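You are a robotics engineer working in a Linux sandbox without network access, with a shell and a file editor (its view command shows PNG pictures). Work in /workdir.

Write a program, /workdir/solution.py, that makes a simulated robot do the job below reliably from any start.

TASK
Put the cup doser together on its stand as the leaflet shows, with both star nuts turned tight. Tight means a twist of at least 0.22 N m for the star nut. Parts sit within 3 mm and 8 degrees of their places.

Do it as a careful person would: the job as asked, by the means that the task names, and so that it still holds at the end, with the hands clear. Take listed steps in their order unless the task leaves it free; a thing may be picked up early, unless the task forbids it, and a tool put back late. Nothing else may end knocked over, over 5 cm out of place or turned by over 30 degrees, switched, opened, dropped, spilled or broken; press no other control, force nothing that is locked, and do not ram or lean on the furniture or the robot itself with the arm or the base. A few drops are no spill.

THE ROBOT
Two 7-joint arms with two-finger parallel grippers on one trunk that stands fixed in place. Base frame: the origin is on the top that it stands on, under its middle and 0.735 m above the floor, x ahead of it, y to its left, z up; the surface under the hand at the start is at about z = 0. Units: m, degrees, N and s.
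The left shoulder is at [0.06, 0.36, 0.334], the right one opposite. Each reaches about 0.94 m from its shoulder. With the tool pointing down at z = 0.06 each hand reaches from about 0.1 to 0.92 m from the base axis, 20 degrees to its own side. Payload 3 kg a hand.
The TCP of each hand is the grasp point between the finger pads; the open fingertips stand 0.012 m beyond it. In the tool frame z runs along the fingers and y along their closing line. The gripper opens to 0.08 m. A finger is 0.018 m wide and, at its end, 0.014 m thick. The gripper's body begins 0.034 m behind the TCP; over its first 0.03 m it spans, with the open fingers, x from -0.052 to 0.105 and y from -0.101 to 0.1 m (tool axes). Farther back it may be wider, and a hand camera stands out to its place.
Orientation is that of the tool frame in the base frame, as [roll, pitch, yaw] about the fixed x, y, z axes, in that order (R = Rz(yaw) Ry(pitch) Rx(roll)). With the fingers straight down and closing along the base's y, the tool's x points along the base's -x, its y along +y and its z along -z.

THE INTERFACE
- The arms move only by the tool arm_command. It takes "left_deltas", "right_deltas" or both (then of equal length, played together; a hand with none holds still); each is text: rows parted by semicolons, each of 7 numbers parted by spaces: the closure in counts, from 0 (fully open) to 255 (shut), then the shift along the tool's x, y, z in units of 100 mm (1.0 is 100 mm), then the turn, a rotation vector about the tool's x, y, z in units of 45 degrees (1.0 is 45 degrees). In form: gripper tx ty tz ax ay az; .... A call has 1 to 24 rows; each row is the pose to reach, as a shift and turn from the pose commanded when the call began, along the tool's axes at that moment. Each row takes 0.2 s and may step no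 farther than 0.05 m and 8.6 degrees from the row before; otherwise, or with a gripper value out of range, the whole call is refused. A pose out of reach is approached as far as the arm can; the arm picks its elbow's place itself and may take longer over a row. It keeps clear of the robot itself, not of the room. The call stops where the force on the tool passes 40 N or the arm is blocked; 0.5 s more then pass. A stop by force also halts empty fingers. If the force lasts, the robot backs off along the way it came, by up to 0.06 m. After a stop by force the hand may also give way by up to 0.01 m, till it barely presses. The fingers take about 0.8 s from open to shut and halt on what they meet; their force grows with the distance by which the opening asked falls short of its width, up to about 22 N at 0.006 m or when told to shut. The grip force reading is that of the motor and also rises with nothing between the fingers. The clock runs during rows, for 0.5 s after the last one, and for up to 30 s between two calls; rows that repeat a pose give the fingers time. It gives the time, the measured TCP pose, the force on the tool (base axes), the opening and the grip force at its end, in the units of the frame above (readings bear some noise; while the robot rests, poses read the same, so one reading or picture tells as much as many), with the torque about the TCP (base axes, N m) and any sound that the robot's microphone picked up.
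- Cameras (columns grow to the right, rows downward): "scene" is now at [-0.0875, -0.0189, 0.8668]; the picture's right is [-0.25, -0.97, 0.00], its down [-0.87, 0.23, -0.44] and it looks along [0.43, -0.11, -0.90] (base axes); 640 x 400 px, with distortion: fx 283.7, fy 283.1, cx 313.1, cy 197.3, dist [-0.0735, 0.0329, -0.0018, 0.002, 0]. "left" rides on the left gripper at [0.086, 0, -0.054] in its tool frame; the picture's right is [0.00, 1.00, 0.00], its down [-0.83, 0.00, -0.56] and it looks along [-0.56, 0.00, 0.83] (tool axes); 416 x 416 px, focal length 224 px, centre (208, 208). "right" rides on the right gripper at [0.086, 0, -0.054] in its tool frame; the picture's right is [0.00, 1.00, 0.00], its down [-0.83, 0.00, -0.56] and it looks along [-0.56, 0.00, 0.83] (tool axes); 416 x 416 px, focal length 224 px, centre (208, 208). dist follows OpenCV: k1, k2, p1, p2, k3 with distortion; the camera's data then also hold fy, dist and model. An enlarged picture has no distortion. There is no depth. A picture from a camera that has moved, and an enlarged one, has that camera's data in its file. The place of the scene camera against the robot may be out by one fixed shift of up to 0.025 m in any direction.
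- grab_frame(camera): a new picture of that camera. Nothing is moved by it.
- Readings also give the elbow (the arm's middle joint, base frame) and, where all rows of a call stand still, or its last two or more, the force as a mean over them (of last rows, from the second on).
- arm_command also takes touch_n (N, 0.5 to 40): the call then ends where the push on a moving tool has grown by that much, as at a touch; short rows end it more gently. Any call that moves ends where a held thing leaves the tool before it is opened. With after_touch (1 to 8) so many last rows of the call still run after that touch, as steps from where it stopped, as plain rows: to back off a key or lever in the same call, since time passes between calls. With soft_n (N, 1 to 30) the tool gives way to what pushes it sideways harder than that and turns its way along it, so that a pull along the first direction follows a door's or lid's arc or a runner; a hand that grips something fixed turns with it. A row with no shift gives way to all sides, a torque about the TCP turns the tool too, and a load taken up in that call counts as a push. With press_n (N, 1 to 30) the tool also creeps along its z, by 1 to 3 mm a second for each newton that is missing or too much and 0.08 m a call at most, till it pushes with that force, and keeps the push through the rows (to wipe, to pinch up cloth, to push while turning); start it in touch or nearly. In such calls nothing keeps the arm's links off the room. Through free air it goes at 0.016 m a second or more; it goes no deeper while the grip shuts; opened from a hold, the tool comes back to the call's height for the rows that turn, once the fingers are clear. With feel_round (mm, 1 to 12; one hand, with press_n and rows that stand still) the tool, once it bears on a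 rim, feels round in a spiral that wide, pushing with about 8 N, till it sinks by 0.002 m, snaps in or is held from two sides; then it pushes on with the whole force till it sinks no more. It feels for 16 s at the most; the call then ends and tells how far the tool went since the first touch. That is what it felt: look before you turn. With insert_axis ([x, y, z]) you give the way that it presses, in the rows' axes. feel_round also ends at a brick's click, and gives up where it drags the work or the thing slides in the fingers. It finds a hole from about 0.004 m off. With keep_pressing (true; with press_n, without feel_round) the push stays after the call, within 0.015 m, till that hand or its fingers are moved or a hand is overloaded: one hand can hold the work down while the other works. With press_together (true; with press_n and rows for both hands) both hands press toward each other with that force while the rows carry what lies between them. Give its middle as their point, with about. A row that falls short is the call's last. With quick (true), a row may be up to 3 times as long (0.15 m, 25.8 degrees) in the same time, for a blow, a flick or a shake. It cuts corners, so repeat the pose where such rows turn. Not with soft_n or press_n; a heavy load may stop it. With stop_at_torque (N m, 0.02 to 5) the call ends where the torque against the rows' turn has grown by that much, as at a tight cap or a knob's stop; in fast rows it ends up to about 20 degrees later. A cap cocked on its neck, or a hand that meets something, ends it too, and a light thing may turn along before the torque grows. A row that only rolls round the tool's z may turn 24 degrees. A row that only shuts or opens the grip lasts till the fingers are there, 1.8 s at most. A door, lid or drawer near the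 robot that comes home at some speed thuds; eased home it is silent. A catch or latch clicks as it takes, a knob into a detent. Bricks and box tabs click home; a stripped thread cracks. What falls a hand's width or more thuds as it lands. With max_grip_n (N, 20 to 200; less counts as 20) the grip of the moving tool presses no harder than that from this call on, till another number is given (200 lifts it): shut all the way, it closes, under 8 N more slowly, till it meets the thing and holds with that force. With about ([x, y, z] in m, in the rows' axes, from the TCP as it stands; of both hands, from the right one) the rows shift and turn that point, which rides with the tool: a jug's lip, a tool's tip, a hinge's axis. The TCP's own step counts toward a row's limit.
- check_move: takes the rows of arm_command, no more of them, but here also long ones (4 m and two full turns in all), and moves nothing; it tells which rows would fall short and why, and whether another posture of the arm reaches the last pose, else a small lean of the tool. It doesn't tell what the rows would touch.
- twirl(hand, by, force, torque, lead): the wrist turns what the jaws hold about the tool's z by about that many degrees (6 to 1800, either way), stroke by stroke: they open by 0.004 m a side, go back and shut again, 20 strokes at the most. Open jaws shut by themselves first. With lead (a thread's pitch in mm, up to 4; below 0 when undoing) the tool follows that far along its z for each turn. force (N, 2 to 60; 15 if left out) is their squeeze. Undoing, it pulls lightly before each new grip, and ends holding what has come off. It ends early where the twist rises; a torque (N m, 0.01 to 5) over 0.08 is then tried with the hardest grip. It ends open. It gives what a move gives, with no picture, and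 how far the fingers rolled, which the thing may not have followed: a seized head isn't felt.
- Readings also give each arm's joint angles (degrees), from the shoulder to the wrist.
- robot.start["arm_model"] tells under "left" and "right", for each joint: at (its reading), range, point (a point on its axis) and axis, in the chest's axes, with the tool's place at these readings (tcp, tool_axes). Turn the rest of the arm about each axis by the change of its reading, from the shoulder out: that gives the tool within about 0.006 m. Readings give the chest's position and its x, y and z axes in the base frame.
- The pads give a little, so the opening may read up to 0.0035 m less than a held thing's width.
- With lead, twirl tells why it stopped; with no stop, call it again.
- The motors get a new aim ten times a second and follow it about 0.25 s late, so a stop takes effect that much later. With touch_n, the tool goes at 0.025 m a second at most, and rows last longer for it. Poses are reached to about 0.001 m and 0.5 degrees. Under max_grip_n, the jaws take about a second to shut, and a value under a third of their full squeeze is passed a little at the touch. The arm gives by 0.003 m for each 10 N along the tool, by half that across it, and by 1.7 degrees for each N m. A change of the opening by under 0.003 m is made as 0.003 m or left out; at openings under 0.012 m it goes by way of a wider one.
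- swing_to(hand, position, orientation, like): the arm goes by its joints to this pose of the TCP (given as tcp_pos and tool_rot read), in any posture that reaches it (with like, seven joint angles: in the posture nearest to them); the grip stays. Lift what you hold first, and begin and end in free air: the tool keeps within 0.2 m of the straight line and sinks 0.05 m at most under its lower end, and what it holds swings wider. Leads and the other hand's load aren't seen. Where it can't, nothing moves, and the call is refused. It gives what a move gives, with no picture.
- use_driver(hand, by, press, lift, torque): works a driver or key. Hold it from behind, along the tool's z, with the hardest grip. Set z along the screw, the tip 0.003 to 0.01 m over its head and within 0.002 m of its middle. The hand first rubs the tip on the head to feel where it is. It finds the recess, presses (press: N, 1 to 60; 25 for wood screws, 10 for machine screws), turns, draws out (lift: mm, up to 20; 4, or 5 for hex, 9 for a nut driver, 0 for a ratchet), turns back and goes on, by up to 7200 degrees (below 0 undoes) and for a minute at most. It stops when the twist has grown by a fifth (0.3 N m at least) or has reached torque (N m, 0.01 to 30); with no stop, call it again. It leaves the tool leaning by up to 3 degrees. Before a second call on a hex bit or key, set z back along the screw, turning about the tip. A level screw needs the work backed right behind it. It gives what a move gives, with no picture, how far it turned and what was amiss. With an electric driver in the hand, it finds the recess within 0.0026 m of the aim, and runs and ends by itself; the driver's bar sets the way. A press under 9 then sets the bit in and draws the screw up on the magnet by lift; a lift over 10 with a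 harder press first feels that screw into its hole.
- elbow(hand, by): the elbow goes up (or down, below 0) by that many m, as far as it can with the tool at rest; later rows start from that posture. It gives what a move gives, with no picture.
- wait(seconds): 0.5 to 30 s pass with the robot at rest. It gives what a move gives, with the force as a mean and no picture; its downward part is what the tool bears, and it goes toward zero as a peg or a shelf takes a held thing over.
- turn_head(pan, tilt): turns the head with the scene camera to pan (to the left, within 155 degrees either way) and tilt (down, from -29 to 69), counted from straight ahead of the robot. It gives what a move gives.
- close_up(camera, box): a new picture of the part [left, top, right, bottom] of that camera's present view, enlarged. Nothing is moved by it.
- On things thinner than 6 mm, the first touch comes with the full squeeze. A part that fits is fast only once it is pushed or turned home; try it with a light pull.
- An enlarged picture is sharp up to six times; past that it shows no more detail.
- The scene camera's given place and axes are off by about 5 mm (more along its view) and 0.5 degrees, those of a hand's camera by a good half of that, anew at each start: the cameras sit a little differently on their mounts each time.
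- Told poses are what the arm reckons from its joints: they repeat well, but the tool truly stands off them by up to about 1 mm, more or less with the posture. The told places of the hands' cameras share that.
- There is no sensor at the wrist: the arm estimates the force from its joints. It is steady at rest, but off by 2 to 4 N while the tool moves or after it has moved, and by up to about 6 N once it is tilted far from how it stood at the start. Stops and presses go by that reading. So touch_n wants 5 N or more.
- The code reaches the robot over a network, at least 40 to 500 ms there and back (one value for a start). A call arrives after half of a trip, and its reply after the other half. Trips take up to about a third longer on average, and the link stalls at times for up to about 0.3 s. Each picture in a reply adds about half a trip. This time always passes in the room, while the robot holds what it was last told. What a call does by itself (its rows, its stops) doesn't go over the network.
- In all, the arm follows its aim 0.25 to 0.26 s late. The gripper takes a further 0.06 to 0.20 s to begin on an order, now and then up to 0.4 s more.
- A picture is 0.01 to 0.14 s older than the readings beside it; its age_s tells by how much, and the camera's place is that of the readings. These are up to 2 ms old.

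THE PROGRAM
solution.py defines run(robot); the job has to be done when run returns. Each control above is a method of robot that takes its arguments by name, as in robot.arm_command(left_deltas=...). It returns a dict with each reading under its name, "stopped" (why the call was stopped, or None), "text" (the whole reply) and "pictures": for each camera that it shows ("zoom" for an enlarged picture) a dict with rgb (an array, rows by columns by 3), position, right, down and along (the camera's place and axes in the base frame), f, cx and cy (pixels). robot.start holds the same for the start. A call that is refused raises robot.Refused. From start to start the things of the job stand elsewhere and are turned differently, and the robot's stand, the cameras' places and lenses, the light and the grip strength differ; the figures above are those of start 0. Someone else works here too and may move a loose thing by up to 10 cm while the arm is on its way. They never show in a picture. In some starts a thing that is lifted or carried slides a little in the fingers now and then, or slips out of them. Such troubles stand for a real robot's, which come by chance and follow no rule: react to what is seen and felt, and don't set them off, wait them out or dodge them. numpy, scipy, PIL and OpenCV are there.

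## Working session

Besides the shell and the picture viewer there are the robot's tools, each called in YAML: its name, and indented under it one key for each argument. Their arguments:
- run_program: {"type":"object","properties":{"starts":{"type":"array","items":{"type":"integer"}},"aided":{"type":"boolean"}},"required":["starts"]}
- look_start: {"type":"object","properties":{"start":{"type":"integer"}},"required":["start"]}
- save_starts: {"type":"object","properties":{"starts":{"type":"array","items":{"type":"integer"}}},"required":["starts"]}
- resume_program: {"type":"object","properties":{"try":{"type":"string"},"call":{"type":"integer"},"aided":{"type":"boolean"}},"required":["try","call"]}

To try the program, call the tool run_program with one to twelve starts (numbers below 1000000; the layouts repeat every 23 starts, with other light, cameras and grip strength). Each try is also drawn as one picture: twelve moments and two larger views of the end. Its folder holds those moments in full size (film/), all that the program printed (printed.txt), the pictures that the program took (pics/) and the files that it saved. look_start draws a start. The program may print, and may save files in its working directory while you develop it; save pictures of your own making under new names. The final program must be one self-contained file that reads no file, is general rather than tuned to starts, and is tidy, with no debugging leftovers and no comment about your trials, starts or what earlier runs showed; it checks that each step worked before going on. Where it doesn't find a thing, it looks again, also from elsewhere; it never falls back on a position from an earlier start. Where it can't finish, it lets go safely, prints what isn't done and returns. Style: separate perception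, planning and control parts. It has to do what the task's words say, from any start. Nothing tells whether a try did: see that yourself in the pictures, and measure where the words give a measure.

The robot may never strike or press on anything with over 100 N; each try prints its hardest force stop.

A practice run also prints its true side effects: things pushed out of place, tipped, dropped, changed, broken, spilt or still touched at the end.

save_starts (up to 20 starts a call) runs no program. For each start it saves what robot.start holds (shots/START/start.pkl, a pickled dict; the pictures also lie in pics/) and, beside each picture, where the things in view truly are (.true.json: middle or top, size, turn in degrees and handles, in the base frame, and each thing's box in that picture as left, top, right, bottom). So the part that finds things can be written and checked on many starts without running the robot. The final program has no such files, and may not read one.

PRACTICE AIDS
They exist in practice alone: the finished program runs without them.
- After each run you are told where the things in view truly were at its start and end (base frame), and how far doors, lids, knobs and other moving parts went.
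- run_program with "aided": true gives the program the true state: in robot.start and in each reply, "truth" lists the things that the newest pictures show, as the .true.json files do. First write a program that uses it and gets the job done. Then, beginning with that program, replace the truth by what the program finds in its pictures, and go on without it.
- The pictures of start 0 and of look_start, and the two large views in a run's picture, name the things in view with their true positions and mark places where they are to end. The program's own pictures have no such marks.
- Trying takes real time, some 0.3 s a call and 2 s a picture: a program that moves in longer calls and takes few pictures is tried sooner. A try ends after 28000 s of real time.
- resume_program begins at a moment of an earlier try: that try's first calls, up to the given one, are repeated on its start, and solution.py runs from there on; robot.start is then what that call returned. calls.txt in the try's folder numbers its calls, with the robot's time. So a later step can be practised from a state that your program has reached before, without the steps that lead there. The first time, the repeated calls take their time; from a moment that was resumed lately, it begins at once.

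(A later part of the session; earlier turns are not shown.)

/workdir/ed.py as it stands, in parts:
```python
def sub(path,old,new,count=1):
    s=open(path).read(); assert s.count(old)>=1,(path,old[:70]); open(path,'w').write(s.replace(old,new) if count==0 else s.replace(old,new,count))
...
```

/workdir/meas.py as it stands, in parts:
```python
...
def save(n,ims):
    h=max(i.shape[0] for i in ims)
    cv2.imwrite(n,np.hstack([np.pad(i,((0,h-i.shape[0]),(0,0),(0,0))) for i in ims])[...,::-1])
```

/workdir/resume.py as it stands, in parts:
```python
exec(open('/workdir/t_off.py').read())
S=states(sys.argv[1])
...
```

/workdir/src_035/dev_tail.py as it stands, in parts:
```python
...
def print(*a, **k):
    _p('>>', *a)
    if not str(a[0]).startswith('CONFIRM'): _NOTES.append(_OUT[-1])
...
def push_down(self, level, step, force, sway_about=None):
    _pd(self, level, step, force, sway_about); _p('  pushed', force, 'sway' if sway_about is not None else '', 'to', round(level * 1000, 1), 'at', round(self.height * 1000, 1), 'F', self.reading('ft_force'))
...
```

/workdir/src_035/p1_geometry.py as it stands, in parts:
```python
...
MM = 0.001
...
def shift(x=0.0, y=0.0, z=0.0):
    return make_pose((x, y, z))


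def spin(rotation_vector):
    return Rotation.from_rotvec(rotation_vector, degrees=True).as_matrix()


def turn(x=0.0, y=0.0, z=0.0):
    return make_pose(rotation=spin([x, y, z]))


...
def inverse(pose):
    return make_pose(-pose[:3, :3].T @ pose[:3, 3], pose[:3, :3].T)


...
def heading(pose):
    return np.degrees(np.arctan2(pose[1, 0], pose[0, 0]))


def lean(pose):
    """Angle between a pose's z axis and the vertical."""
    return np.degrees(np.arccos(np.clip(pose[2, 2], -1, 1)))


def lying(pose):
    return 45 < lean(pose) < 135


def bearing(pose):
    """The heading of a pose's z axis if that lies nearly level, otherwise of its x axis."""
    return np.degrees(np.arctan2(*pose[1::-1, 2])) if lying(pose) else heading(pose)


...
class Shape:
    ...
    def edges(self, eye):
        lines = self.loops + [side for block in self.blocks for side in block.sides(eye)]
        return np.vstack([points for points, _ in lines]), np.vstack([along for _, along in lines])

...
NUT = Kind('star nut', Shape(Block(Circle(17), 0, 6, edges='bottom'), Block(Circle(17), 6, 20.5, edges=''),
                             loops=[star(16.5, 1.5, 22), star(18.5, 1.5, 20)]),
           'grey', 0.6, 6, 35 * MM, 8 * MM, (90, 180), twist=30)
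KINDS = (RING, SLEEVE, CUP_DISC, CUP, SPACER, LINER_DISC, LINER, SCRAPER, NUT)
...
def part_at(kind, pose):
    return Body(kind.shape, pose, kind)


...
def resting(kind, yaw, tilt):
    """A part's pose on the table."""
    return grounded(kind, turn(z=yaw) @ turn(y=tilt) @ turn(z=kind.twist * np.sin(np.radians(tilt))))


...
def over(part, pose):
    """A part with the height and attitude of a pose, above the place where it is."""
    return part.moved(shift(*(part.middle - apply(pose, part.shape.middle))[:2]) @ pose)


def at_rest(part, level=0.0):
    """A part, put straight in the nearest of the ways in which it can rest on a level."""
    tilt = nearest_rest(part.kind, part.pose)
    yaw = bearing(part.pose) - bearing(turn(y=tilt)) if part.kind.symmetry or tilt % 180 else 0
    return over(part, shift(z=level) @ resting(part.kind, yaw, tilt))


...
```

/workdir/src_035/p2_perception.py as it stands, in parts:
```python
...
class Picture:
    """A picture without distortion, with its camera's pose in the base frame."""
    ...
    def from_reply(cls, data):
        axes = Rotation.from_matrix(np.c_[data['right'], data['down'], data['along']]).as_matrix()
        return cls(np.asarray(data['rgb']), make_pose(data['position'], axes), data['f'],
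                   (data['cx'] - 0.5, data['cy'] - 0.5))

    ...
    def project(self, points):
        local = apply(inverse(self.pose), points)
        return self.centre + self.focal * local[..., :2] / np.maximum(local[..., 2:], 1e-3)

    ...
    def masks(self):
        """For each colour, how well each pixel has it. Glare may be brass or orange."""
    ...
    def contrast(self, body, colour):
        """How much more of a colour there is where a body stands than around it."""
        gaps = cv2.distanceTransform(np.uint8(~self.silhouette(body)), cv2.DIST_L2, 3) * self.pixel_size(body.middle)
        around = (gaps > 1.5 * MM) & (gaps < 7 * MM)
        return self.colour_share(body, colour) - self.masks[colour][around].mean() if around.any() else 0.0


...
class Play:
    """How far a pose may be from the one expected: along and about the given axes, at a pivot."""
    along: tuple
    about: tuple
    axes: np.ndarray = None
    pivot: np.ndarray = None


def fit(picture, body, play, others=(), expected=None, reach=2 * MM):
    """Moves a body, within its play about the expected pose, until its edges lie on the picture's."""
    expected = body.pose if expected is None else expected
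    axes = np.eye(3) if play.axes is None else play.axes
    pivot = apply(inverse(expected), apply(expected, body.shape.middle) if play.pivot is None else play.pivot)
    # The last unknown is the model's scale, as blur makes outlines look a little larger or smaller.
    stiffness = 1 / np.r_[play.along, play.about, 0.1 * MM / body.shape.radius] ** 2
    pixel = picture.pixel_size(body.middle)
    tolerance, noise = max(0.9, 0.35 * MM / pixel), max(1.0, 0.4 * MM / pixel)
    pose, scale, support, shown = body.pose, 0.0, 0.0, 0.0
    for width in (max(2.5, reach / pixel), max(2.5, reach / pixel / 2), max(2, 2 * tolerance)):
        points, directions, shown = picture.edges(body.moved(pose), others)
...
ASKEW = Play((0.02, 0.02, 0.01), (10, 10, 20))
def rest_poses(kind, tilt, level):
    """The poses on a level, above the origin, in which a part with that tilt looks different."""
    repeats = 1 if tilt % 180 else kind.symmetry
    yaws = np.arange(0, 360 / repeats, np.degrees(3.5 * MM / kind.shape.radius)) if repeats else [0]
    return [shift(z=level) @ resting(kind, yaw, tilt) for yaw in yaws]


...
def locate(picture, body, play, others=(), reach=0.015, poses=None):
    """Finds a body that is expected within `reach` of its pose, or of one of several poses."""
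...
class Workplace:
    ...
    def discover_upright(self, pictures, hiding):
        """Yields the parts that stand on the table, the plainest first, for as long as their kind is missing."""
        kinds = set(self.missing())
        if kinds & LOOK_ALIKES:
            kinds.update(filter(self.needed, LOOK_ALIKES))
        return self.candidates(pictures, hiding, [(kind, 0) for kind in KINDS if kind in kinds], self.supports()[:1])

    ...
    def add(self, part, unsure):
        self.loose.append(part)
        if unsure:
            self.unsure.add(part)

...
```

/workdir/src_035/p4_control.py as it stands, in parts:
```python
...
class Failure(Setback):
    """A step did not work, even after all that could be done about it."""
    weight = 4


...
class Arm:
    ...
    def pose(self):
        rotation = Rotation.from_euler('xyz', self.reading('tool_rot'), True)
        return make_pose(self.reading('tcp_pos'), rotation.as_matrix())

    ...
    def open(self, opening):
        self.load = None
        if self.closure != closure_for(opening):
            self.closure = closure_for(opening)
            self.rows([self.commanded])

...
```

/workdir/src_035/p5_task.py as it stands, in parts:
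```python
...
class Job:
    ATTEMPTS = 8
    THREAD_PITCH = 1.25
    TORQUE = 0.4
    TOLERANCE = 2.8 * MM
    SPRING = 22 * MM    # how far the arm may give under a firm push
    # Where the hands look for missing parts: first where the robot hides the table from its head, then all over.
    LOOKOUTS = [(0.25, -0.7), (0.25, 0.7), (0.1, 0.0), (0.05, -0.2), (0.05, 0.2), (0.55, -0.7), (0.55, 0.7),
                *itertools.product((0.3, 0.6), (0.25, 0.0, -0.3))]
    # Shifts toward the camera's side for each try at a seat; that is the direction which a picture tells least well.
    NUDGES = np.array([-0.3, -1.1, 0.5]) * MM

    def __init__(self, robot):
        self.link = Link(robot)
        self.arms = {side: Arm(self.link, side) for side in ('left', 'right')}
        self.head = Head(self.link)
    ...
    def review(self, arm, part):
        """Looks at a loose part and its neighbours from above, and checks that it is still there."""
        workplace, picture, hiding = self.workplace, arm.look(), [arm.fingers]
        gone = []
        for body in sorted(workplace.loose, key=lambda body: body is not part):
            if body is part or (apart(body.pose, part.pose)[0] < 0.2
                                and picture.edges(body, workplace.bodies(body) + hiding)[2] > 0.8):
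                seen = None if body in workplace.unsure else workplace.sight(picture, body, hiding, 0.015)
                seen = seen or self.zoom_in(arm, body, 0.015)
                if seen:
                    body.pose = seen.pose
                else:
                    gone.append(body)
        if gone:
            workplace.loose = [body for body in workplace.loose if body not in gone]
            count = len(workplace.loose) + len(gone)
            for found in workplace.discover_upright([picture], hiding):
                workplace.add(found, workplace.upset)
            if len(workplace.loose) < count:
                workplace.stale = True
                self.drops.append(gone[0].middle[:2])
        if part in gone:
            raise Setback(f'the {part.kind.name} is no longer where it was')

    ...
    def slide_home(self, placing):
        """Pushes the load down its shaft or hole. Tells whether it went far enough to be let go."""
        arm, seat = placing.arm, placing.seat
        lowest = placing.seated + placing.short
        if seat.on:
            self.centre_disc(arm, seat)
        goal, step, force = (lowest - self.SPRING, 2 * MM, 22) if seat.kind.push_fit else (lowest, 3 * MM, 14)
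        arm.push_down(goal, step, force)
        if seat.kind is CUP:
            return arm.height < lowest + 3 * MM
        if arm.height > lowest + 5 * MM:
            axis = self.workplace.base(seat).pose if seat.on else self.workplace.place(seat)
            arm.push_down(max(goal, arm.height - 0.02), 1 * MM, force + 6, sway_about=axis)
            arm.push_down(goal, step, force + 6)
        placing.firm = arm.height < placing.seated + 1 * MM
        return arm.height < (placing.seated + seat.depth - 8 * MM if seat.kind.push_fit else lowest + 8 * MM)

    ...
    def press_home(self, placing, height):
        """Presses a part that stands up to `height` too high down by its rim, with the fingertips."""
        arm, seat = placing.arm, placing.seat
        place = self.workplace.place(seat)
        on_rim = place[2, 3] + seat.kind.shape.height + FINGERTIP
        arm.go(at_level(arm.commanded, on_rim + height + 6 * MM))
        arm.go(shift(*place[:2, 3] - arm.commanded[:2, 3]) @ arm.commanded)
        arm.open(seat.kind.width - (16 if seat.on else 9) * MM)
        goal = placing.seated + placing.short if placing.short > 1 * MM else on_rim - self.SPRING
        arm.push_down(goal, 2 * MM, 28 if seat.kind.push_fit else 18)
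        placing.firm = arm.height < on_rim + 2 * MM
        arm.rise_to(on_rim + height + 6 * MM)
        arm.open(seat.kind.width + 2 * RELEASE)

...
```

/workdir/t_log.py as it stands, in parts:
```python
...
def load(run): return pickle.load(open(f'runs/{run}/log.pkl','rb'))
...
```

```bash
cd /workdir && ls runs/036_start313/pics | grep png | tail -50 | tr '\n' ' '; cat mont.py; cat t_off.py; awk '$1>820' runs/036_start313/calls.txt | awk '{printf "%s:%s ", $1, substr($4,1,5)}' | head -c 3500
```

```text
602_zoom.png 605_zoom.png 620_zoom.png 627_zoom.png 633_zoom.png 636_zoom.png 640_zoom.png 668_zoom.png 671_zoom.png 681_zoom.png 683_zoom.png 698_zoom.png 704_zoom.png 707_zoom.png 711_zoom.png 723_zoom.png 725_zoom.png 742_zoom.png 744_zoom.png 759_zoom.png 772_zoom.png 774_zoom.png 786_zoom.png 788_zoom.png 796_zoom.png 803_zoom.png 805_zoom.png 810_zoom.png 811_zoom.png 840_zoom.png 858_zoom.png 875_zoom.png 879_zoom.png 901_zoom.png 903_zoom.png 912_zoom.png 915_zoom.png 931_zoom.png 945_zoom.png 947_zoom.png 956_zoom.png 957_zoom.png 958_zoom.png 959_zoom.png 960_zoom.png 961_zoom.png 962_zoom.png 963_zoom.png 975_zoom.png 991_zoom.png import sys
from PIL import Image, ImageDraw
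def mont(files, out, cols, scale=1.0, label=True):
    ims=[Image.open(f).convert('RGB') for f in files]
    w=max(i.width for i in ims); h=max(i.height for i in ims)
    w=int(w*scale); h=int(h*scale)
    rows=(len(ims)+cols-1)//cols
    M=Image.new('RGB',(w*cols,h*rows))
    for k,i in enumerate(ims):
        if scale!=1: i=i.resize((int(i.width*scale),int(i.height*scale)),Image.LANCZOS)
        if label: ImageDraw.Draw(i).text((3,3),files[k][-28:],fill=(255,255,0))
        M.paste(i,((k%cols)*w,(k//cols)*h))
    M.save(out)
if __name__=='__main__':
    mont(sys.argv[4:],sys.argv[1],int(sys.argv[2]),float(sys.argv[3]))
"""offline harness: job_from(state) builds a Job with a fake robot"""
import sys,time,pickle,glob
src=''.join(open(f).read() for f in sorted(glob.glob('/workdir/src/p[1-9]_*.py'))); exec(src)
np.set_printoptions(precision=3,suppress=True,linewidth=190)
KN={k.name:k for k in KINDS}
def set_joints(job,side,q):
    p=Chain(side).forward(np.array(q,float))[0]; r=job.link.readings
    r[side+'_tcp_pos']=p[:3,3].tolist(); r[side+'_tool_rot']=Rotation.from_matrix(p[:3,:3]).as_euler('xyz',True).tolist(); r[side+'_joint angles']=list(q)
class Fake:
    start={f'{s}_{k}':v for s in('left','right') for k,v in dict(tcp_pos=[0,0,0],tool_rot=[0,0,0],width=0.08).items()}
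def job_from(S):
    job=Job(Fake()); w=job.workplace
    for s in job.arms: set_joints(job,s,S.get('joints',{}).get(s,PARKED))
    w.stand=Body(STAND,S['stand']); w.leaflets=[Body(LEAFLET,p) for p in S['leaflets']]; w.loose=[part_at(KN[n],p) for n,p in S['loose']]
    w.fitted={SEATS[i]:p for i,p in S['fitted'].items()}; w.sides=S.get('sides',S['stand'][1,3]+np.array([-0.65,0.61])); w.stale=False; w.far_edge=S['stand'][0,3]+0.38
    return job
def states(run):
    SS=pickle.load(open(f'/workdir/runs/{run}/log.pkl','rb'))['states']
    if int(run[:3])<=30:
        for S in SS.values():
            R=turn(z=-90); S['loose']=[(n,p@R if n=='scraper' else p) for n,p in S['loose']]
            if 17 in S['fitted']: S['fitted'][17]=S['fitted'][17]@R
    return SS
821:check 822:arm_c 823:check 824:arm_c 825:check 826:arm_c 827:swing 828:swing 829:check 830:arm_c 831:check 832:arm_c 833:check 834:arm_c 835:arm_c 836:arm_c 837:arm_c 838:arm_c 839:check 840:arm_c 841:check 842:close 843:arm_c 844:close 845:arm_c 846:arm_c 847:arm_c 848:check 849:arm_c 850:check 851:arm_c 852:check 853:close 854:arm_c 855:close 856:arm_c 857:arm_c 858:arm_c 859:arm_c 860:arm_c 861:arm_c 862:arm_c 863:twirl 864:twirl 865:twirl 866:twirl 867:arm_c 868:arm_c 869:close 870:check 871:arm_c 872:check 873:arm_c 874:check 875:arm_c 876:swing 877:swing 878:check 879:arm_c 880:check 881:arm_c 882:check 883:close 884:arm_c 885:close 886:arm_c 887:arm_c 888:arm_c 889:check 890:arm_c 891:check 892:arm_c 893:swing 894:close 895:close 896:close 897:close 898:close 899:close 900:close 901:close 902:check 903:arm_c 904:arm_c 905:swing 906:swing 907:check 908:arm_c 909:check 910:arm_c 911:check 912:close 913:check 914:arm_c 915:check 916:arm_c 917:check 918:arm_c 919:check 920:arm_c 921:swing 922:swing 923:check 924:arm_c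 925:check 926:arm_c 927:check 928:close 929:arm_c 930:check 931:arm_c 932:check 933:arm_c 934:check 935:check 936:check 937:arm_c 938:check 939:check 940:check 941:arm_c 942:check 943:check 944:check 945:arm_c 946:check 947:check 948:check 949:arm_c 950:check 951:check 952:check 953:arm_c 954:arm_c 955:check 956:check 957:check 958:arm_c 959:arm_c 960:check 961:swing 962:check 963:check 964:arm_c 965:arm_c 966:check 967:check 968:check 969:arm_c 970:arm_c 971:check 972:swing 973:check 974:check 975:arm_c 976:arm_c 977:check 978:check 979:check 980:arm_c 981:arm_c 982:check 983:check 984:check 985:arm_c 986:swing 987:swing 988:check 989:arm_c 990:swing 991:check 992:arm_c 993:check 994:close 995:close 996:arm_c 997:close 998:arm_c 999:arm_c 1000:arm_c 1001:check 1002:arm_c 1003:check 1004:arm_c 1005:check 1006:arm_c 1007:check 1008:arm_c 1009:check 1010:arm_c 1011:swing 1012:close 1013:close 1014:close 1015:close 1016:close 1017:close 1018:close 1019:close 1020:check 1021:arm_c 1022:check 1023:arm_c 1024:swing 1025:swing 1026:check 1027:close 1028:arm_c 1029:check 1030:arm_c 1031:check 1032:close 1033:close 1034:arm_c 1035:check 1036:arm_c 1037:check 1038:arm_c 1039:swing 1040:check 1041:arm_c 1042:check 1043:arm_c 1044:swing 1045:check 1046:arm_c 1047:check 1048:arm_c 1049:check 1050:close 1051:close 1052:check 1053:arm_c 1054:check 1055:arm_c 1056:check 1057:arm_c 1058:check 1059:arm_c 1060:swing 1061:close 1062:close 1063:close 1064:close 1065:close 1066:close 1067:close 1068:close 1069:check 1070:arm_c 1071:check 1072:arm_c 1073:check 1074:arm_c 1075:check 1076:arm_c 1077:check 1078:close 1079:check 1080:arm_c 1081:swing 1082:swing 1083:swing 1084:check 1085:close 1086:close 1087:arm_c 1088:check 1089:arm_c 1090:check 1091:arm_c 1092:check 1093:close 1094:close 1095:check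 1096:arm_c 1097:swing 1098:check 1099:arm_c 1100:swing 
```

```bash
cd /workdir && P=runs/036_start313/pics; ls $P | grep png | sed 's/_zoom.png//' | sort -n | tail -48 | tr '\n' ' '; F=""; for n in $(ls $P | grep zoom.png | sed 's/_zoom.png//' | sort -n | awk '$1>=945'); do python3 - <<E
import json
d=json.load(open('$P/${n}_zoom.json')); print($n, d.get('camera'), [round(x,3) for x in d['position']], round(d['f']))
E
done | awk '$5<0.8' | head -30; cat $P/945_zoom.json
```

```text
875 879 901 903 912 915 931 945 947 956 957 958 959 960 961 962 963 975 991 1067 1068 1070 1085 1086 1087 1088 1089 1090 1091 1092 1101 1106 1107 1124 1125 1135 1136 1137 1138 1139 1140 1141 1142 1153 1160 1161 1168 1169 945 None [0.212, -0.517, 0.195] 224
947 None [0.181, -0.489, 0.127] 841
975 None [0.372, -0.33, 0.209] 224
991 None [0.201, -0.549, 0.225] 1015
1067 None [0.311, -0.558, 0.17] 224
1068 None [0.311, -0.558, 0.17] 864
1070 None [0.31, -0.559, 0.099] 819
1101 None [0.555, -0.721, 0.232] 953
1106 None [0.524, -0.819, 0.141] 224
1107 None [0.524, -0.819, 0.141] 906
1124 None [0.585, 0.338, 0.169] 224
1125 None [0.585, 0.338, 0.169] 857
1153 None [0.555, -0.721, 0.232] 953
1160 None [0.524, -0.82, 0.14] 224
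1161 None [0.524, -0.82, 0.14] 906
1168 None [0.492, -0.134, 0.184] 224
1169 None [0.492, -0.134, 0.184] 841
{"position": [0.2124, -0.5169, 0.1954], "right": [0.5972, 0.8021, 0.0021], "down": [0.7894, -0.5882, 0.176], "along": [0.1424, -0.1035, -0.9844], "f": 224.4, "cx": 208.0, "cy": 208.0, "age_s": 0.021}
```

```bash
cd /workdir && P=runs/036_start313/pics; python3 - <<'E'
from PIL import Image, ImageDraw
P='runs/036_start313/pics/'
ns=[991,1067,1068,1070,1101,1106,1107,1124,1125,1168,1169,1088]
M=Image.new('RGB',(4*340,3*340))
for k,n in enumerate(ns):
    i=Image.open(f'{P}{n}_zoom.png').convert('RGB'); s=i.size; i.thumbnail((340,340)); ImageDraw.Draw(i).text((3,3),f'{n} {s}',fill=(255,255,0)); M.paste(i,(k%4*340,k//4*340))
M.save('v.png')
E
```

```text
(no output)
```

View /workdir/v.png

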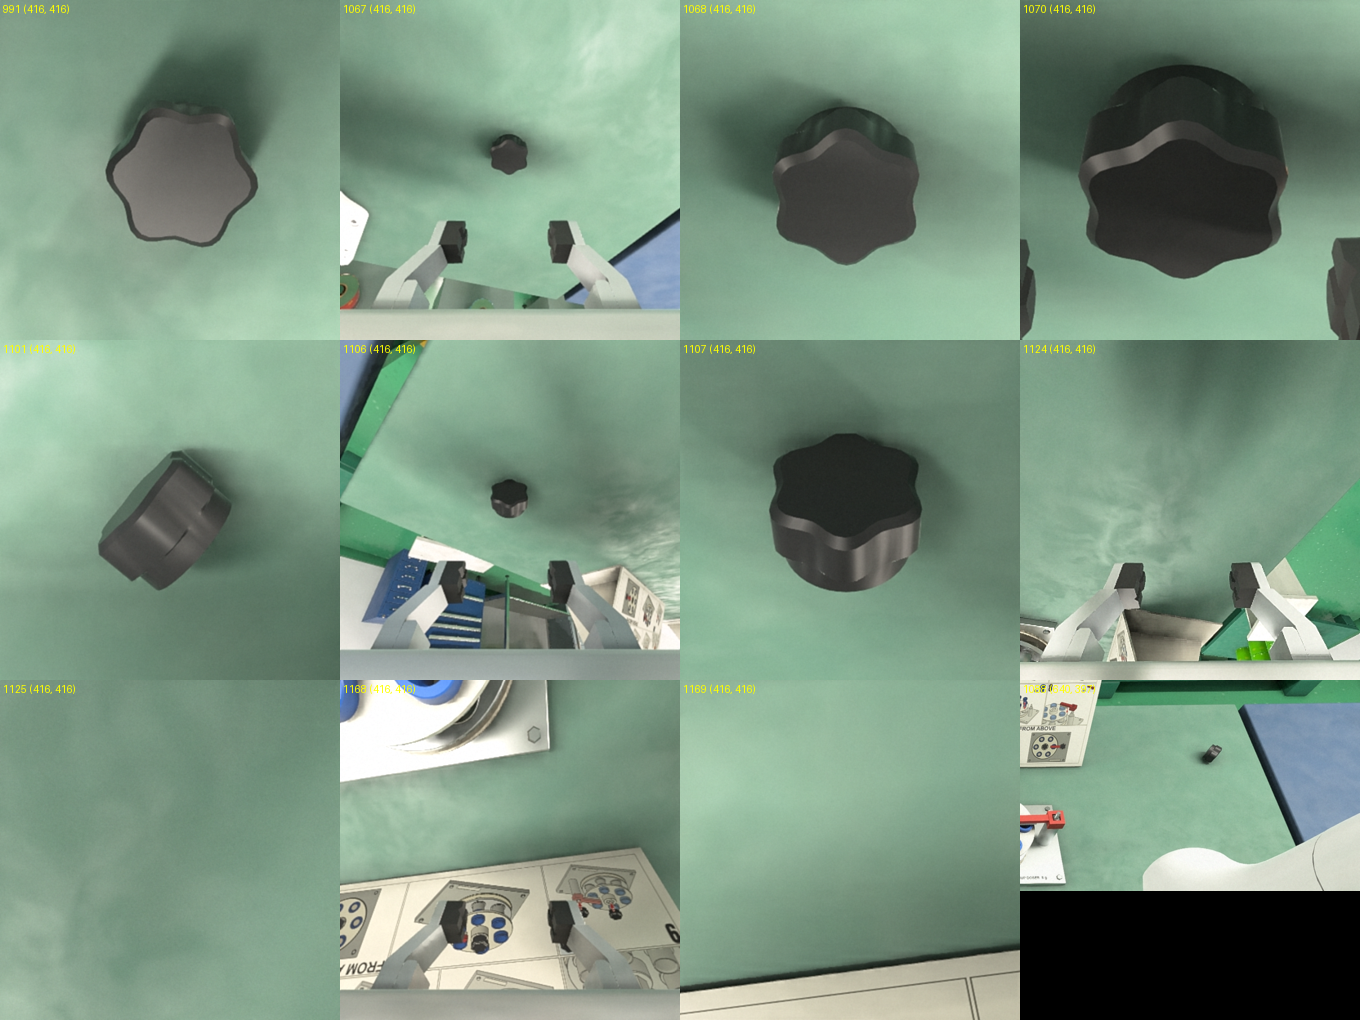

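```bash
cd /workdir && cat > t12.py <<'E'
exec(open('/workdir/t_off.py').read())
import json
def pic(run,n):
    d=json.load(open(f'runs/{run}/pics/{n}_zoom.json')); d['rgb']=cv2.imread(f'runs/{run}/pics/{n}_zoom.png')[...,::-1].copy(); return Picture.from_reply(d)
def draw(p,body,size=416):
    im=p.rgb[...,::-1].copy(); pts=p.project(p.edges(body)[0])
    for u,v in pts: cv2.circle(im,(int(round(u*16)),int(round(v*16))),12,(0,0,255),-1,cv2.LINE_AA,4)
    return cv2.resize(im,(size,size))
if __name__=='__main__':
    ims=[]
    for n in (1101,1107,1161):
        p=pic('036_start313',n); best=None
        for tw in range(0,60,10):
            poses=[shift(0.611,-0.721,0.017)@turn(z=y)@turn(y=90)@turn(z=tw)@shift(z=-0.011) for y in range(0,360,10)]
            m=locate(p,part_at(NUT,poses[0]),Play((0.02,0.02,0.003),(0.2,0.2,20)),(),0.015,poses)
            print(n,tw,round(m.support,2),round(m.shown,2),m.likely,m.body.middle,round(bearing(m.body.pose)),round(p.contrast(m.body,'dark'),2))
            if best is None or m.support>best.support: best=m
        ims.append(draw(p,best.body))
    cv2.imwrite('v.png',np.hstack(ims))
E
python3 t12.py; grep -n "grip .*star nut.*lean\|line_up.*\|relocate star" runs/035_start305/dev.txt | tail -12 | cut -c1-170
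```

```text
1101 0 0.66 1.0 True [ 0.615 -0.721  0.012] -131 0.7
1101 10 0.57 1.0 True [ 0.615 -0.722  0.013] -132 0.69
1101 20 0.49 1.0 True [ 0.615 -0.721  0.012] -132 0.7
1101 30 0.47 1.0 True [ 0.615 -0.721  0.013] -131 0.71
1101 40 0.51 1.0 True [ 0.615 -0.721  0.012] -131 0.7
1101 50 0.55 1.0 True [ 0.615 -0.721  0.012] -131 0.7
1107 0 0.79 1.0 True [ 0.618 -0.717  0.014] -131 0.77
1107 10 0.43 1.0 True [ 0.617 -0.717  0.015] -136 0.78
1107 20 0.37 1.0 False [ 0.615 -0.719  0.017] -140 0.81
1107 30 0.33 1.0 False [ 0.615 -0.719  0.016] 42 0.81
1107 40 0.34 1.0 False [ 0.616 -0.719  0.016] -121 0.78
1107 50 0.38 1.0 False [ 0.616 -0.717  0.016] -128 0.74
1161 0 0.79 1.0 True [ 0.618 -0.717  0.014] -131 0.76
1161 10 0.43 1.0 True [ 0.617 -0.717  0.015] -136 0.77
1161 20 0.35 1.0 False [ 0.615 -0.719  0.017] -141 0.8
1161 30 0.32 1.0 False [ 0.615 -0.719  0.017] 42 0.81
1161 40 0.34 1.0 False [ 0.615 -0.72   0.017] -121 0.77
1161 50 0.42 1.0 False [ 0.617 -0.717  0.015] -125 0.75
598:[975] line_up right nudge -0.3 w 0.0317 held [-0.4346  0.0349 44.5994] t=1727.8 real=2198 cpu=323
650:[1049] line_up right nudge -0.3 w 0.0329 held [ 0.1505  0.     43.9   ] t=1856.2 real=2373 cpu=335
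673:[1088] line_up left nudge -0.3 w 0.0298 held [-0.1886  0.0175 19.2012] t=1926.0 real=2500 cpu=338
683:[1106] line_up left nudge -1.1 w 0.0298 held [-0.7037  0.3026 19.0667] t=1952.4 real=2545 cpu=338
693:[1115] line_up left nudge 0.5 w 0.0298 held [-0.6733  0.2918 19.0676] t=1963.4 real=2561 cpu=339
752:[1226] line_up right nudge -0.3 w 0.0336 held [ 0.3076 -0.0179 24.7008] t=2147.1 real=2737 cpu=362
771:[1248] relocate star nut [0.061, 0.081] lean 180 t=2349.2 real=2980 cpu=365
776:[1259] grip right star nut [0.06, 0.081] lean 180 cost 52.3 tilt 30 q [  75.6   19.5    1.9  128.3   26.4   55.9 -151.2] t=2363.4 real=2994 cpu=368
786:[1275] relocate star nut [0.205, 0.091] lean 90 t=2399.5 real=3031 cpu=373
907:[1488] relocate star nut [0.208, 0.101] lean 64 t=2979.3 real=3842 cpu=861
910:[1493] grip right star nut [0.208, 0.102] lean 64 cost 4.5 tilt 0 q [ 67.1  11.7   4.9 141.4  -2.5  27.2  19.3] t=2983.6 real=3845 cpu=861
925:[1517] line_up right nudge -0.3 w 0.0336 held [-0.1832 -0.0179 24.6001] t=3029.7 real=3880 cpu=866
```

View /workdir/v.png

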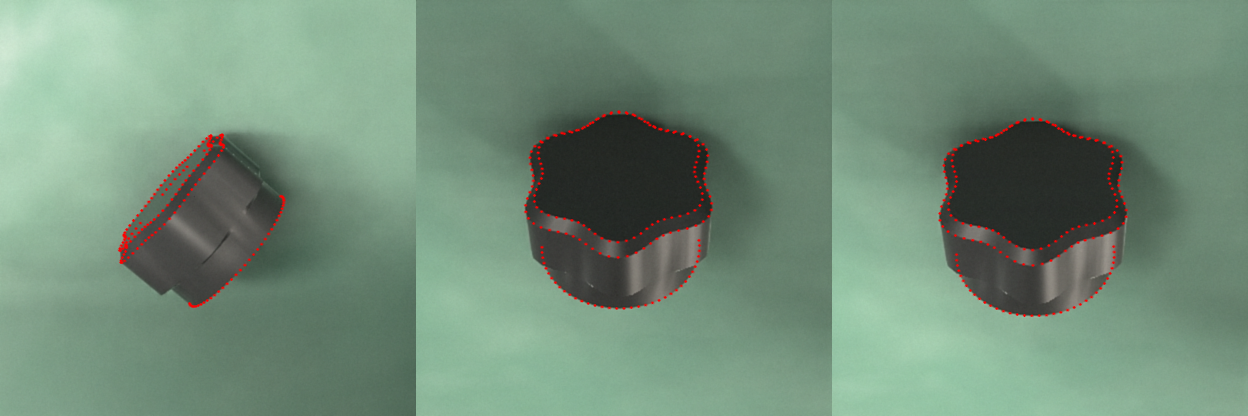

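```bash
cd /workdir && cat > t13.py <<'E'
exec(open('/workdir/t12.py').read().split("if __name__")[0])
ims=[]
for f in sorted(glob.glob('runs/03[0-5]*/log.pkl')+glob.glob('runs/02[5-9]*/log.pkl')):
    try: L=pickle.load(open(f,'rb'))
    except Exception as e: continue
    seen={}
    for r in L['fits']:
        if r['name']=='star nut' and lying(r['start']) and r['caller']=='sight' and L['pics'][r['pic']]['focal']>500 and r['pic'] not in seen: seen[r['pic']]=r
    for i,r in list(seen.items())[:6]:
        d=L['pics'][i]; p=Picture(cv2.imdecode(d['jpg'],1),d['pose'],d['focal'],d['centre']); mid=part_at(NUT,r['start']).middle
        if p.masks['dark'][150:266,150:266].mean()<0.2: continue
        res=[]
        for tw in range(0,60,10):
            poses=[shift(mid[0],mid[1],0.017)@turn(z=y)@turn(y=90)@turn(z=tw)@shift(z=-0.011) for y in range(0,360,10)]
            res.append(locate(p,part_at(NUT,poses[0]),Play((0.02,0.02,0.002),(0.2,0.2,20)),(),0.015,poses))
        b=max(res,key=lambda m:m.support)
        print(f[5:-8],i,mid[:2],[round(m.support,2) for m in res],b.body.middle); im=draw(p,b.body,260); cv2.putText(im,f'{f[5:-8]} {i}',(3,12),0,0.4,(0,255,255)); ims.append(im)
ims+= [np.zeros_like(ims[0])]*(-len(ims)%5)
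cv2.imwrite('v.png',np.vstack([np.hstack(ims[k:k+5]) for k in range(0,len(ims),5)]))
E
python3 t13.py
```

```text
Traceback (most recent call last):
  File "/workdir/t13.py", line 7, in <module>
    for r in L['fits']:
             ~^^^^^^^^
TypeError: list indices must be integers or slices, not str
```

View /workdir/v.png

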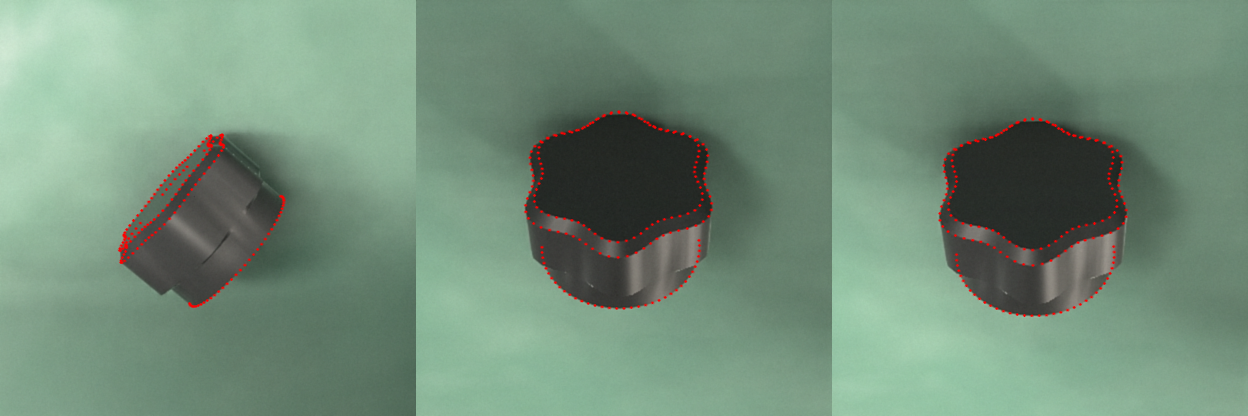

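```bash
cd /workdir && sed -i "s/    seen={}/    seen={}\n    if not isinstance(L,dict): continue/" t13.py && python3 t13.py
```

```text
034_start230 8 [ 0.417 -0.426] [np.float64(0.35), np.float64(0.41), np.float64(0.54), np.float64(0.43), np.float64(0.37), np.float64(0.35)] [ 0.42  -0.425  0.021]
034_start230 20 [ 0.419 -0.426] [np.float64(0.31), np.float64(0.38), np.float64(0.55), np.float64(0.39), np.float64(0.33), np.float64(0.3)] [ 0.42  -0.427  0.02 ]
034_start230 25 [ 0.419 -0.427] [np.float64(0.35), np.float64(0.42), np.float64(0.53), np.float64(0.44), np.float64(0.36), np.float64(0.33)] [ 0.42  -0.425  0.021]
034_start230 27 [ 0.42  -0.425] [np.float64(0.33), np.float64(0.45), np.float64(0.71), np.float64(0.43), np.float64(0.34), np.float64(0.33)] [ 0.42  -0.425  0.021]
034_start230 28 [ 0.418 -0.426] [np.float64(0.28), np.float64(0.3), np.float64(0.6), np.float64(0.33), np.float64(0.33), np.float64(0.33)] [ 0.419 -0.425  0.022]
035_start305 242 [0.205 0.091] [np.float64(0.3), np.float64(0.31), np.float64(0.32), np.float64(0.34), np.float64(0.36), np.float64(0.32)] [0.207 0.099 0.018]
035_start305 257 [0.208 0.102] [np.float64(0.3), np.float64(0.31), np.float64(0.29), np.float64(0.33), np.float64(0.34), np.float64(0.3)] [0.207 0.103 0.015]
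035_start305 266 [0.2   0.095] [np.float64(0.25), np.float64(0.25), np.float64(0.24), np.float64(0.24), np.float64(0.24), np.float64(0.24)] [0.197 0.113 0.017]
```

View /workdir/v.png

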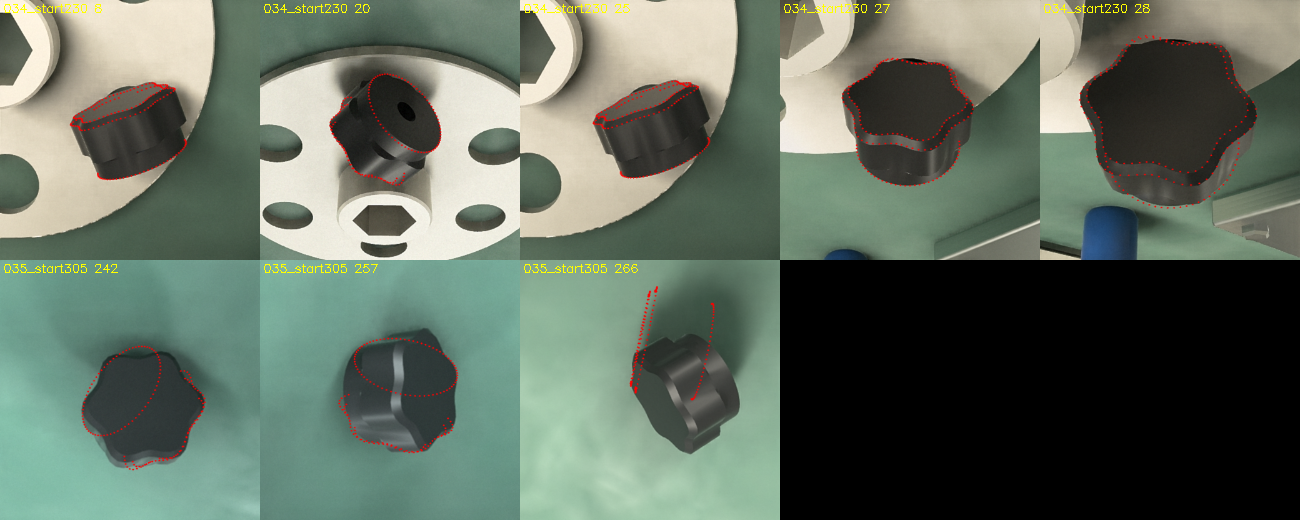

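```bash
cd /workdir && cat > t14.py <<'E'
exec(open('/workdir/t12.py').read().split("if __name__")[0])
L=pickle.load(open('runs/035_start305/log.pkl','rb'))
def lp(L,i): d=L['pics'][i]; return Picture(cv2.imdecode(d['jpg'],1),d['pose'],d['focal'],d['centre'])
ims=[]
ids=sorted({r['pic'] for r in L['fits'] if r['name']=='star nut' and r['caller']=='sight' and 45<lean(r['start'])<135 and L['pics'][r['pic']]['focal']>500})
for i in ids:
    p=lp(L,i)
    if p.masks['dark'][100:316,100:316].mean()<0.1: continue
    poses=[shift(0.208,0.101,0.017)@turn(z=y)@turn(y=64)@turn(z=tw)@shift(z=-0.011) for y in range(0,360,10) for tw in (0,15,30,45)]
    m=locate(p,part_at(NUT,poses[0]),ASKEW,(),0.015,poses); b=m.body
    tw=heading(inverse(turn(z=np.degrees(np.arctan2(b.pose[1,2],b.pose[0,2])))@turn(y=lean(b.pose)))@b.pose)%60
    print(i,round(m.support,2),b.middle,'lean',round(lean(b.pose),1),'twist',round(tw),'lowest',round(b.lowest*1000,1)); ims.append(draw(p,b,260))
ims+= [np.zeros_like(ims[0])]*(-len(ims)%5)
cv2.imwrite('v.png',np.vstack([np.hstack(ims[k:k+5]) for k in range(0,len(ims),5)]))
E
python3 t14.py; grep -h -A3 "grip .* star nut" runs/03[05]*/dev.txt | grep -c . ; grep -h "screw_on" -B12 runs/03[05]*/dev.txt | grep -o "line_up .* w [0-9.]*" | awk '{print $NF}' | sort | uniq -c
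```

```text
242 0.69 [0.208 0.101 0.019] lean 63.9 twist 37 lowest -0.7
257 0.77 [0.208 0.101 0.019] lean 63.9 twist 38 lowest -1.1
266 0.7 [0.209 0.102 0.019] lean 63.9 twist 38 lowest -0.3
276 0.75 [0.208 0.101 0.019] lean 63.9 twist 38 lowest -0.6
278 0.73 [0.208 0.102 0.019] lean 64.1 twist 37 lowest -0.8
279 0.58 [0.208 0.101 0.019] lean 64.0 twist 38 lowest -0.6
439
      7 0.0333
      3 0.0334
      8 0.0335
      4 0.0336
      1 0.0337
      5 0.0385
      1 0.0386
      7 0.0387
      4 0.0388
      2 0.0389
```

View /workdir/v.png

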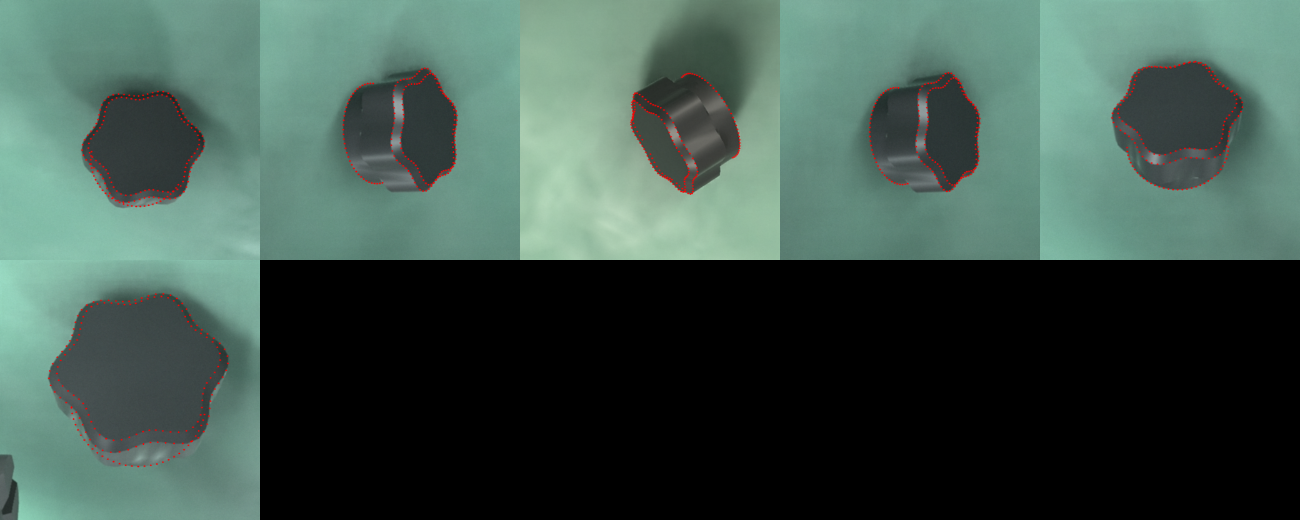

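```bash
cd /workdir && n=$(grep -n "HEIGHT cup liner 3" runs/035_start306/dev.txt | head -1 | cut -d: -f1); sed -n "$((n-16)),$((n+26))p" runs/035_start306/dev.txt | grep -v "  fit p\|locate" | cut -c1-190; echo; python3 - <<'E'
import pickle,glob,re,collections
C=collections.Counter()
for f in sorted(glob.glob('runs/03[05]*/log.pkl')):
    L=pickle.load(open(f,'rb'))
    if not isinstance(L,dict): continue
    for c,a,r in L['calls']:
        if c=='check_move' and 'fall short' in r['text']:
            t=re.sub(r'[-\d.]+','#',r['text']); t=re.sub(r'(#, )+#','#',t); C[t[:330]]+=1
for t,n in C.most_common(8): print(n,repr(t))
E
```

```text
[519] grip left cup liner [0.14, -0.085] cost 21.1 tilt 0 q [ 71.3   8.4   8.3 146.3  -3.   25.6  -7.7] t=904.0 real=1147 cpu=119
[524] line_up left nudge -0.3 w 0.0332 held [ 0.3097 -0.     43.9013] t=913.8 real=1156 cpu=119
[528]   swung True left 2 [  49.5   -0.1  -13.2  142.6    0.1   37.5 -128.6] dq [-23.   0.  23.  -0.   1.   0.  -1.] elbow off 0.002 err 0.0013 0.36
[533] enter seated 86.3 short 2.0 t=925.4 real=1173 cpu=119
[534]   pushed 6  to 108.3 at 109.9 F [1.5, -1.5, 3.3]
[535]   pushed 22  to 66.3 at 84.2 F [1.0, -0.5, 4.7]
[536] press_home 3.9 t=934.7 real=1210 cpu=119
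[541]   pushed 28  to 88.3 at 96.3 F [-0.6, -1.3, 3.0]
[545] HEIGHT cup liner 3.2 tcp 0.187
[545] press_home 3.2 t=945.9 real=1232 cpu=119
[550]   pushed 28  to 88.3 at 96.2 F [0.8, -0.7, 3.0]
[554] HEIGHT cup liner 3.3 tcp 0.1879
[554] press_home 3.3 t=958.9 real=1254 cpu=120
[559]   pushed 28  to 88.3 at 96.0 F [0.2, -1.1, 4.6]
[563] HEIGHT cup liner 3.0 tcp 0.1879
[563] fit_part ==== 13 cup liner t=971.7 real=1276 cpu=120
[570]   swung True left 1 [-88.3   4.8  -1.7  95.1   0.   79.9   0.1] dq [ 2. -0. -2.  0.  0. -0.  0.] elbow off 0.001 err 0.0016 0.30
[579]   swung True right 4 [-32.6   5.3  32.6 152.5  -6.5  23.1 -39.3] dq [-37.   1.  35.   0.  -7.  -0.   5.] elbow off 0.019 err 0.0009 0.37
[581] grip right cup liner [0.483, -0.349] cost 19.1 tilt 0 q [-32.6   5.3  32.6 152.5  -6.5  23.1 -39.3] t=1004.9 real=1308 cpu=124
[586] line_up right nudge -0.3 w 0.0328 held [-0.3382  0.0698 43.3974] t=1014.5 real=1317 cpu=124
[593]   swung True right 2 [ 51.2  22.7   1.7 109.6  -0.9  47.5 -22.6] dq [-2. -0.  2. -0. -1. -0.  0.] elbow off 0.004 err 0.0021 0.40
[600] enter seated 85.9 short 2.0 t=1032.9 real=1343 cpu=125
[601]   pushed 6  to 107.9 at 109.4 F [-0.2, -0.2, 3.8]
[603]   pushed 22  to 65.9 at 83.7 F [1.0, 2.3, 2.1]

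27 'right hand would fall short: row # (row #: joint # at its end (# is at the shoulder); short by # m and # degrees; another posture of the arm reaches the last pose)'
6 "right hand would fall short: row # (row #: the arm would meet the robot's body; short by # m and # degrees; another posture of the arm reaches the last pose)"
4 "right hand would fall short: row # (row #: the arm would meet the robot's body; short by # m and # degrees; no clear posture reaches the last pose from here; it does with the tool turned by [#] degrees about the base axes)"
2 "left hand would fall short: row # (row #: the arm would meet the robot's body; short by # m and # degrees; another posture of the arm reaches the last pose)"
```

```bash
cd /workdir && cat ed.py && python3 - <<'E'
from ed import *
sub(p1,"""'grey', 0.6, 6, 35 * MM, 8 * MM, (90, 180), twist=30)""","""'grey', 0.6, 6, 35 * MM, 8 * MM, (64, 90, 180))""")
sub(p1,"""    return over(part, shift(z=level) @ resting(part.kind, yaw, tilt))
""","""    pose = resting(part.kind, yaw, tilt)
    roll = heading(inverse(pose) @ part.pose) if part.kind is NUT else 0
    return over(part, shift(z=level) @ pose @ turn(z=roll))
""")
sub(p2,"""    pivot: np.ndarray = None

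""","""    pivot: np.ndarray = None

    def of(self, body):
        \"\"\"This play for a body. A nut that lies on its side may also have rolled.\"\"\"
        if self.axes is None and body.kind is NUT and lying(body.pose):
            return Play(self.along, (20, *self.about[1:]), spin([0, 0, bearing(body.pose)]))
        return self

""")
sub(p2,"""def fit(picture, body, play, others=(), expected=None, reach=2 * MM):
    \"\"\"Moves a body, within its play about the expected pose, until its edges lie on the picture's.\"\"\"
    expected = body.pose if expected is None else expected
""","""def fit(picture, body, play, others=(), reach=2 * MM):
    \"\"\"Moves a body, within its play, until its edges lie on the picture's.\"\"\"
    expected, play = body.pose, play.of(body)
""")
sub(p2,"""    return [shift(z=level) @ resting(kind, yaw, tilt) for yaw in yaws]
""","""    rolls = (0, 30) if kind is NUT and tilt % 180 else [0]
    return [shift(z=level) @ resting(kind, yaw, tilt) @ turn(z=roll) for yaw in yaws for roll in rolls]
""")
sub(p5,"""            for found in workplace.discover_upright([picture], hiding):
                workplace.add(found, workplace.upset)
""","""            for found in workplace.discover_upright([picture], hiding):
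                if any(np.linalg.norm(found.middle - body.middle) < self.NUDGED for body in gone):
                    workplace.add(found, workplace.upset)
""")
sub(p5,"""    SPRING = 22 * MM    # how far the arm may give under a firm push
""","""    SPRING = 22 * MM    # how far the arm may give under a firm push
    NUDGED = 0.13       # how far from its place a part that someone has moved may be found
""")
sub(p5,"NUDGED = 0.13       #","STRAY = 0.13        #"); sub(p5,"self.NUDGED","self.STRAY")
sub(p5,"""        goal = placing.seated + placing.short if placing.short > 1 * MM else on_rim - self.SPRING
        arm.push_down(goal, 2 * MM, 28 if seat.kind.push_fit else 18)
""","""        lowest = placing.seated + placing.short
        arm.push_down(lowest if lowest > on_rim else on_rim - self.SPRING, 2 * MM, 28 if seat.kind.push_fit else 18)
""")
sub(p5,"ATTEMPTS = 8","ATTEMPTS = 14")
sub(p4,"    weight = 4\n","    weight = 5\n")
E
grep -n "expected=" src/*.py; grep -n "fit(" src/p*.py | grep -v "def \|_fit" | cut -c1-170
```

```text
def sub(path,old,new,count=1):
    s=open(path).read(); assert s.count(old)>=1,(path,old[:70]); open(path,'w').write(s.replace(old,new) if count==0 else s.replace(old,new,count))
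def between(path,start,end,new):
    s=open(path).read(); a=s.index(start); b=s.index(end,a) if end else len(s); open(path,'w').write(s[:a]+new+s[b:])
p1,p2,p3,p4,p5=[f'/workdir/src/{n}.py' for n in ('p1_geometry','p2_perception','p3_planning','p4_control','p5_task')]
dev='/workdir/src/dev_tail.py'
src/p2_perception.py:313:            matches.append(fit(picture, body, play, others))
src/p2_perception.py:358:    matches = [fit(picture, rough.body, ASKEW, others, reach=3 * MM) for level, wanted in supports
src/p2_perception.py:371:    return max((fit(picture, start, play, others) for start in starts), key=lambda match: match.support)
src/p2_perception.py:381:        matches.append(fit(overview, best, Play((0.02, 0.02, 0.01), (0.3, 0.3, 20))))
src/p2_perception.py:407:    match = fit(picture, part, UNDER_HAND, others)
src/p5_task.py:92:        seen = fit(head.close_up(overview.project(found.body.middle)), found.body,
src/p5_task.py:117:            views.append(fit(picture, rough.body, Play((0.005, 0.005, 0.005), (1, 1, 1)), others))
src/p5_task.py:207:        firm = fit(picture, part, Play((1 * MM, 1 * MM, 0.25 * MM), (0.15, 0.25, 1.5), axes, pads), others)
src/p5_task.py:223:        match = fit(picture, base, Play((play, play, 0.4 * MM), (0.05, 0.05, 1.5 if seat.on else 0.2)), others)
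src/p5_task.py:455:        matches = [match for match in (fit(picture, expected.moved(start), play, others) for start in starts)
```

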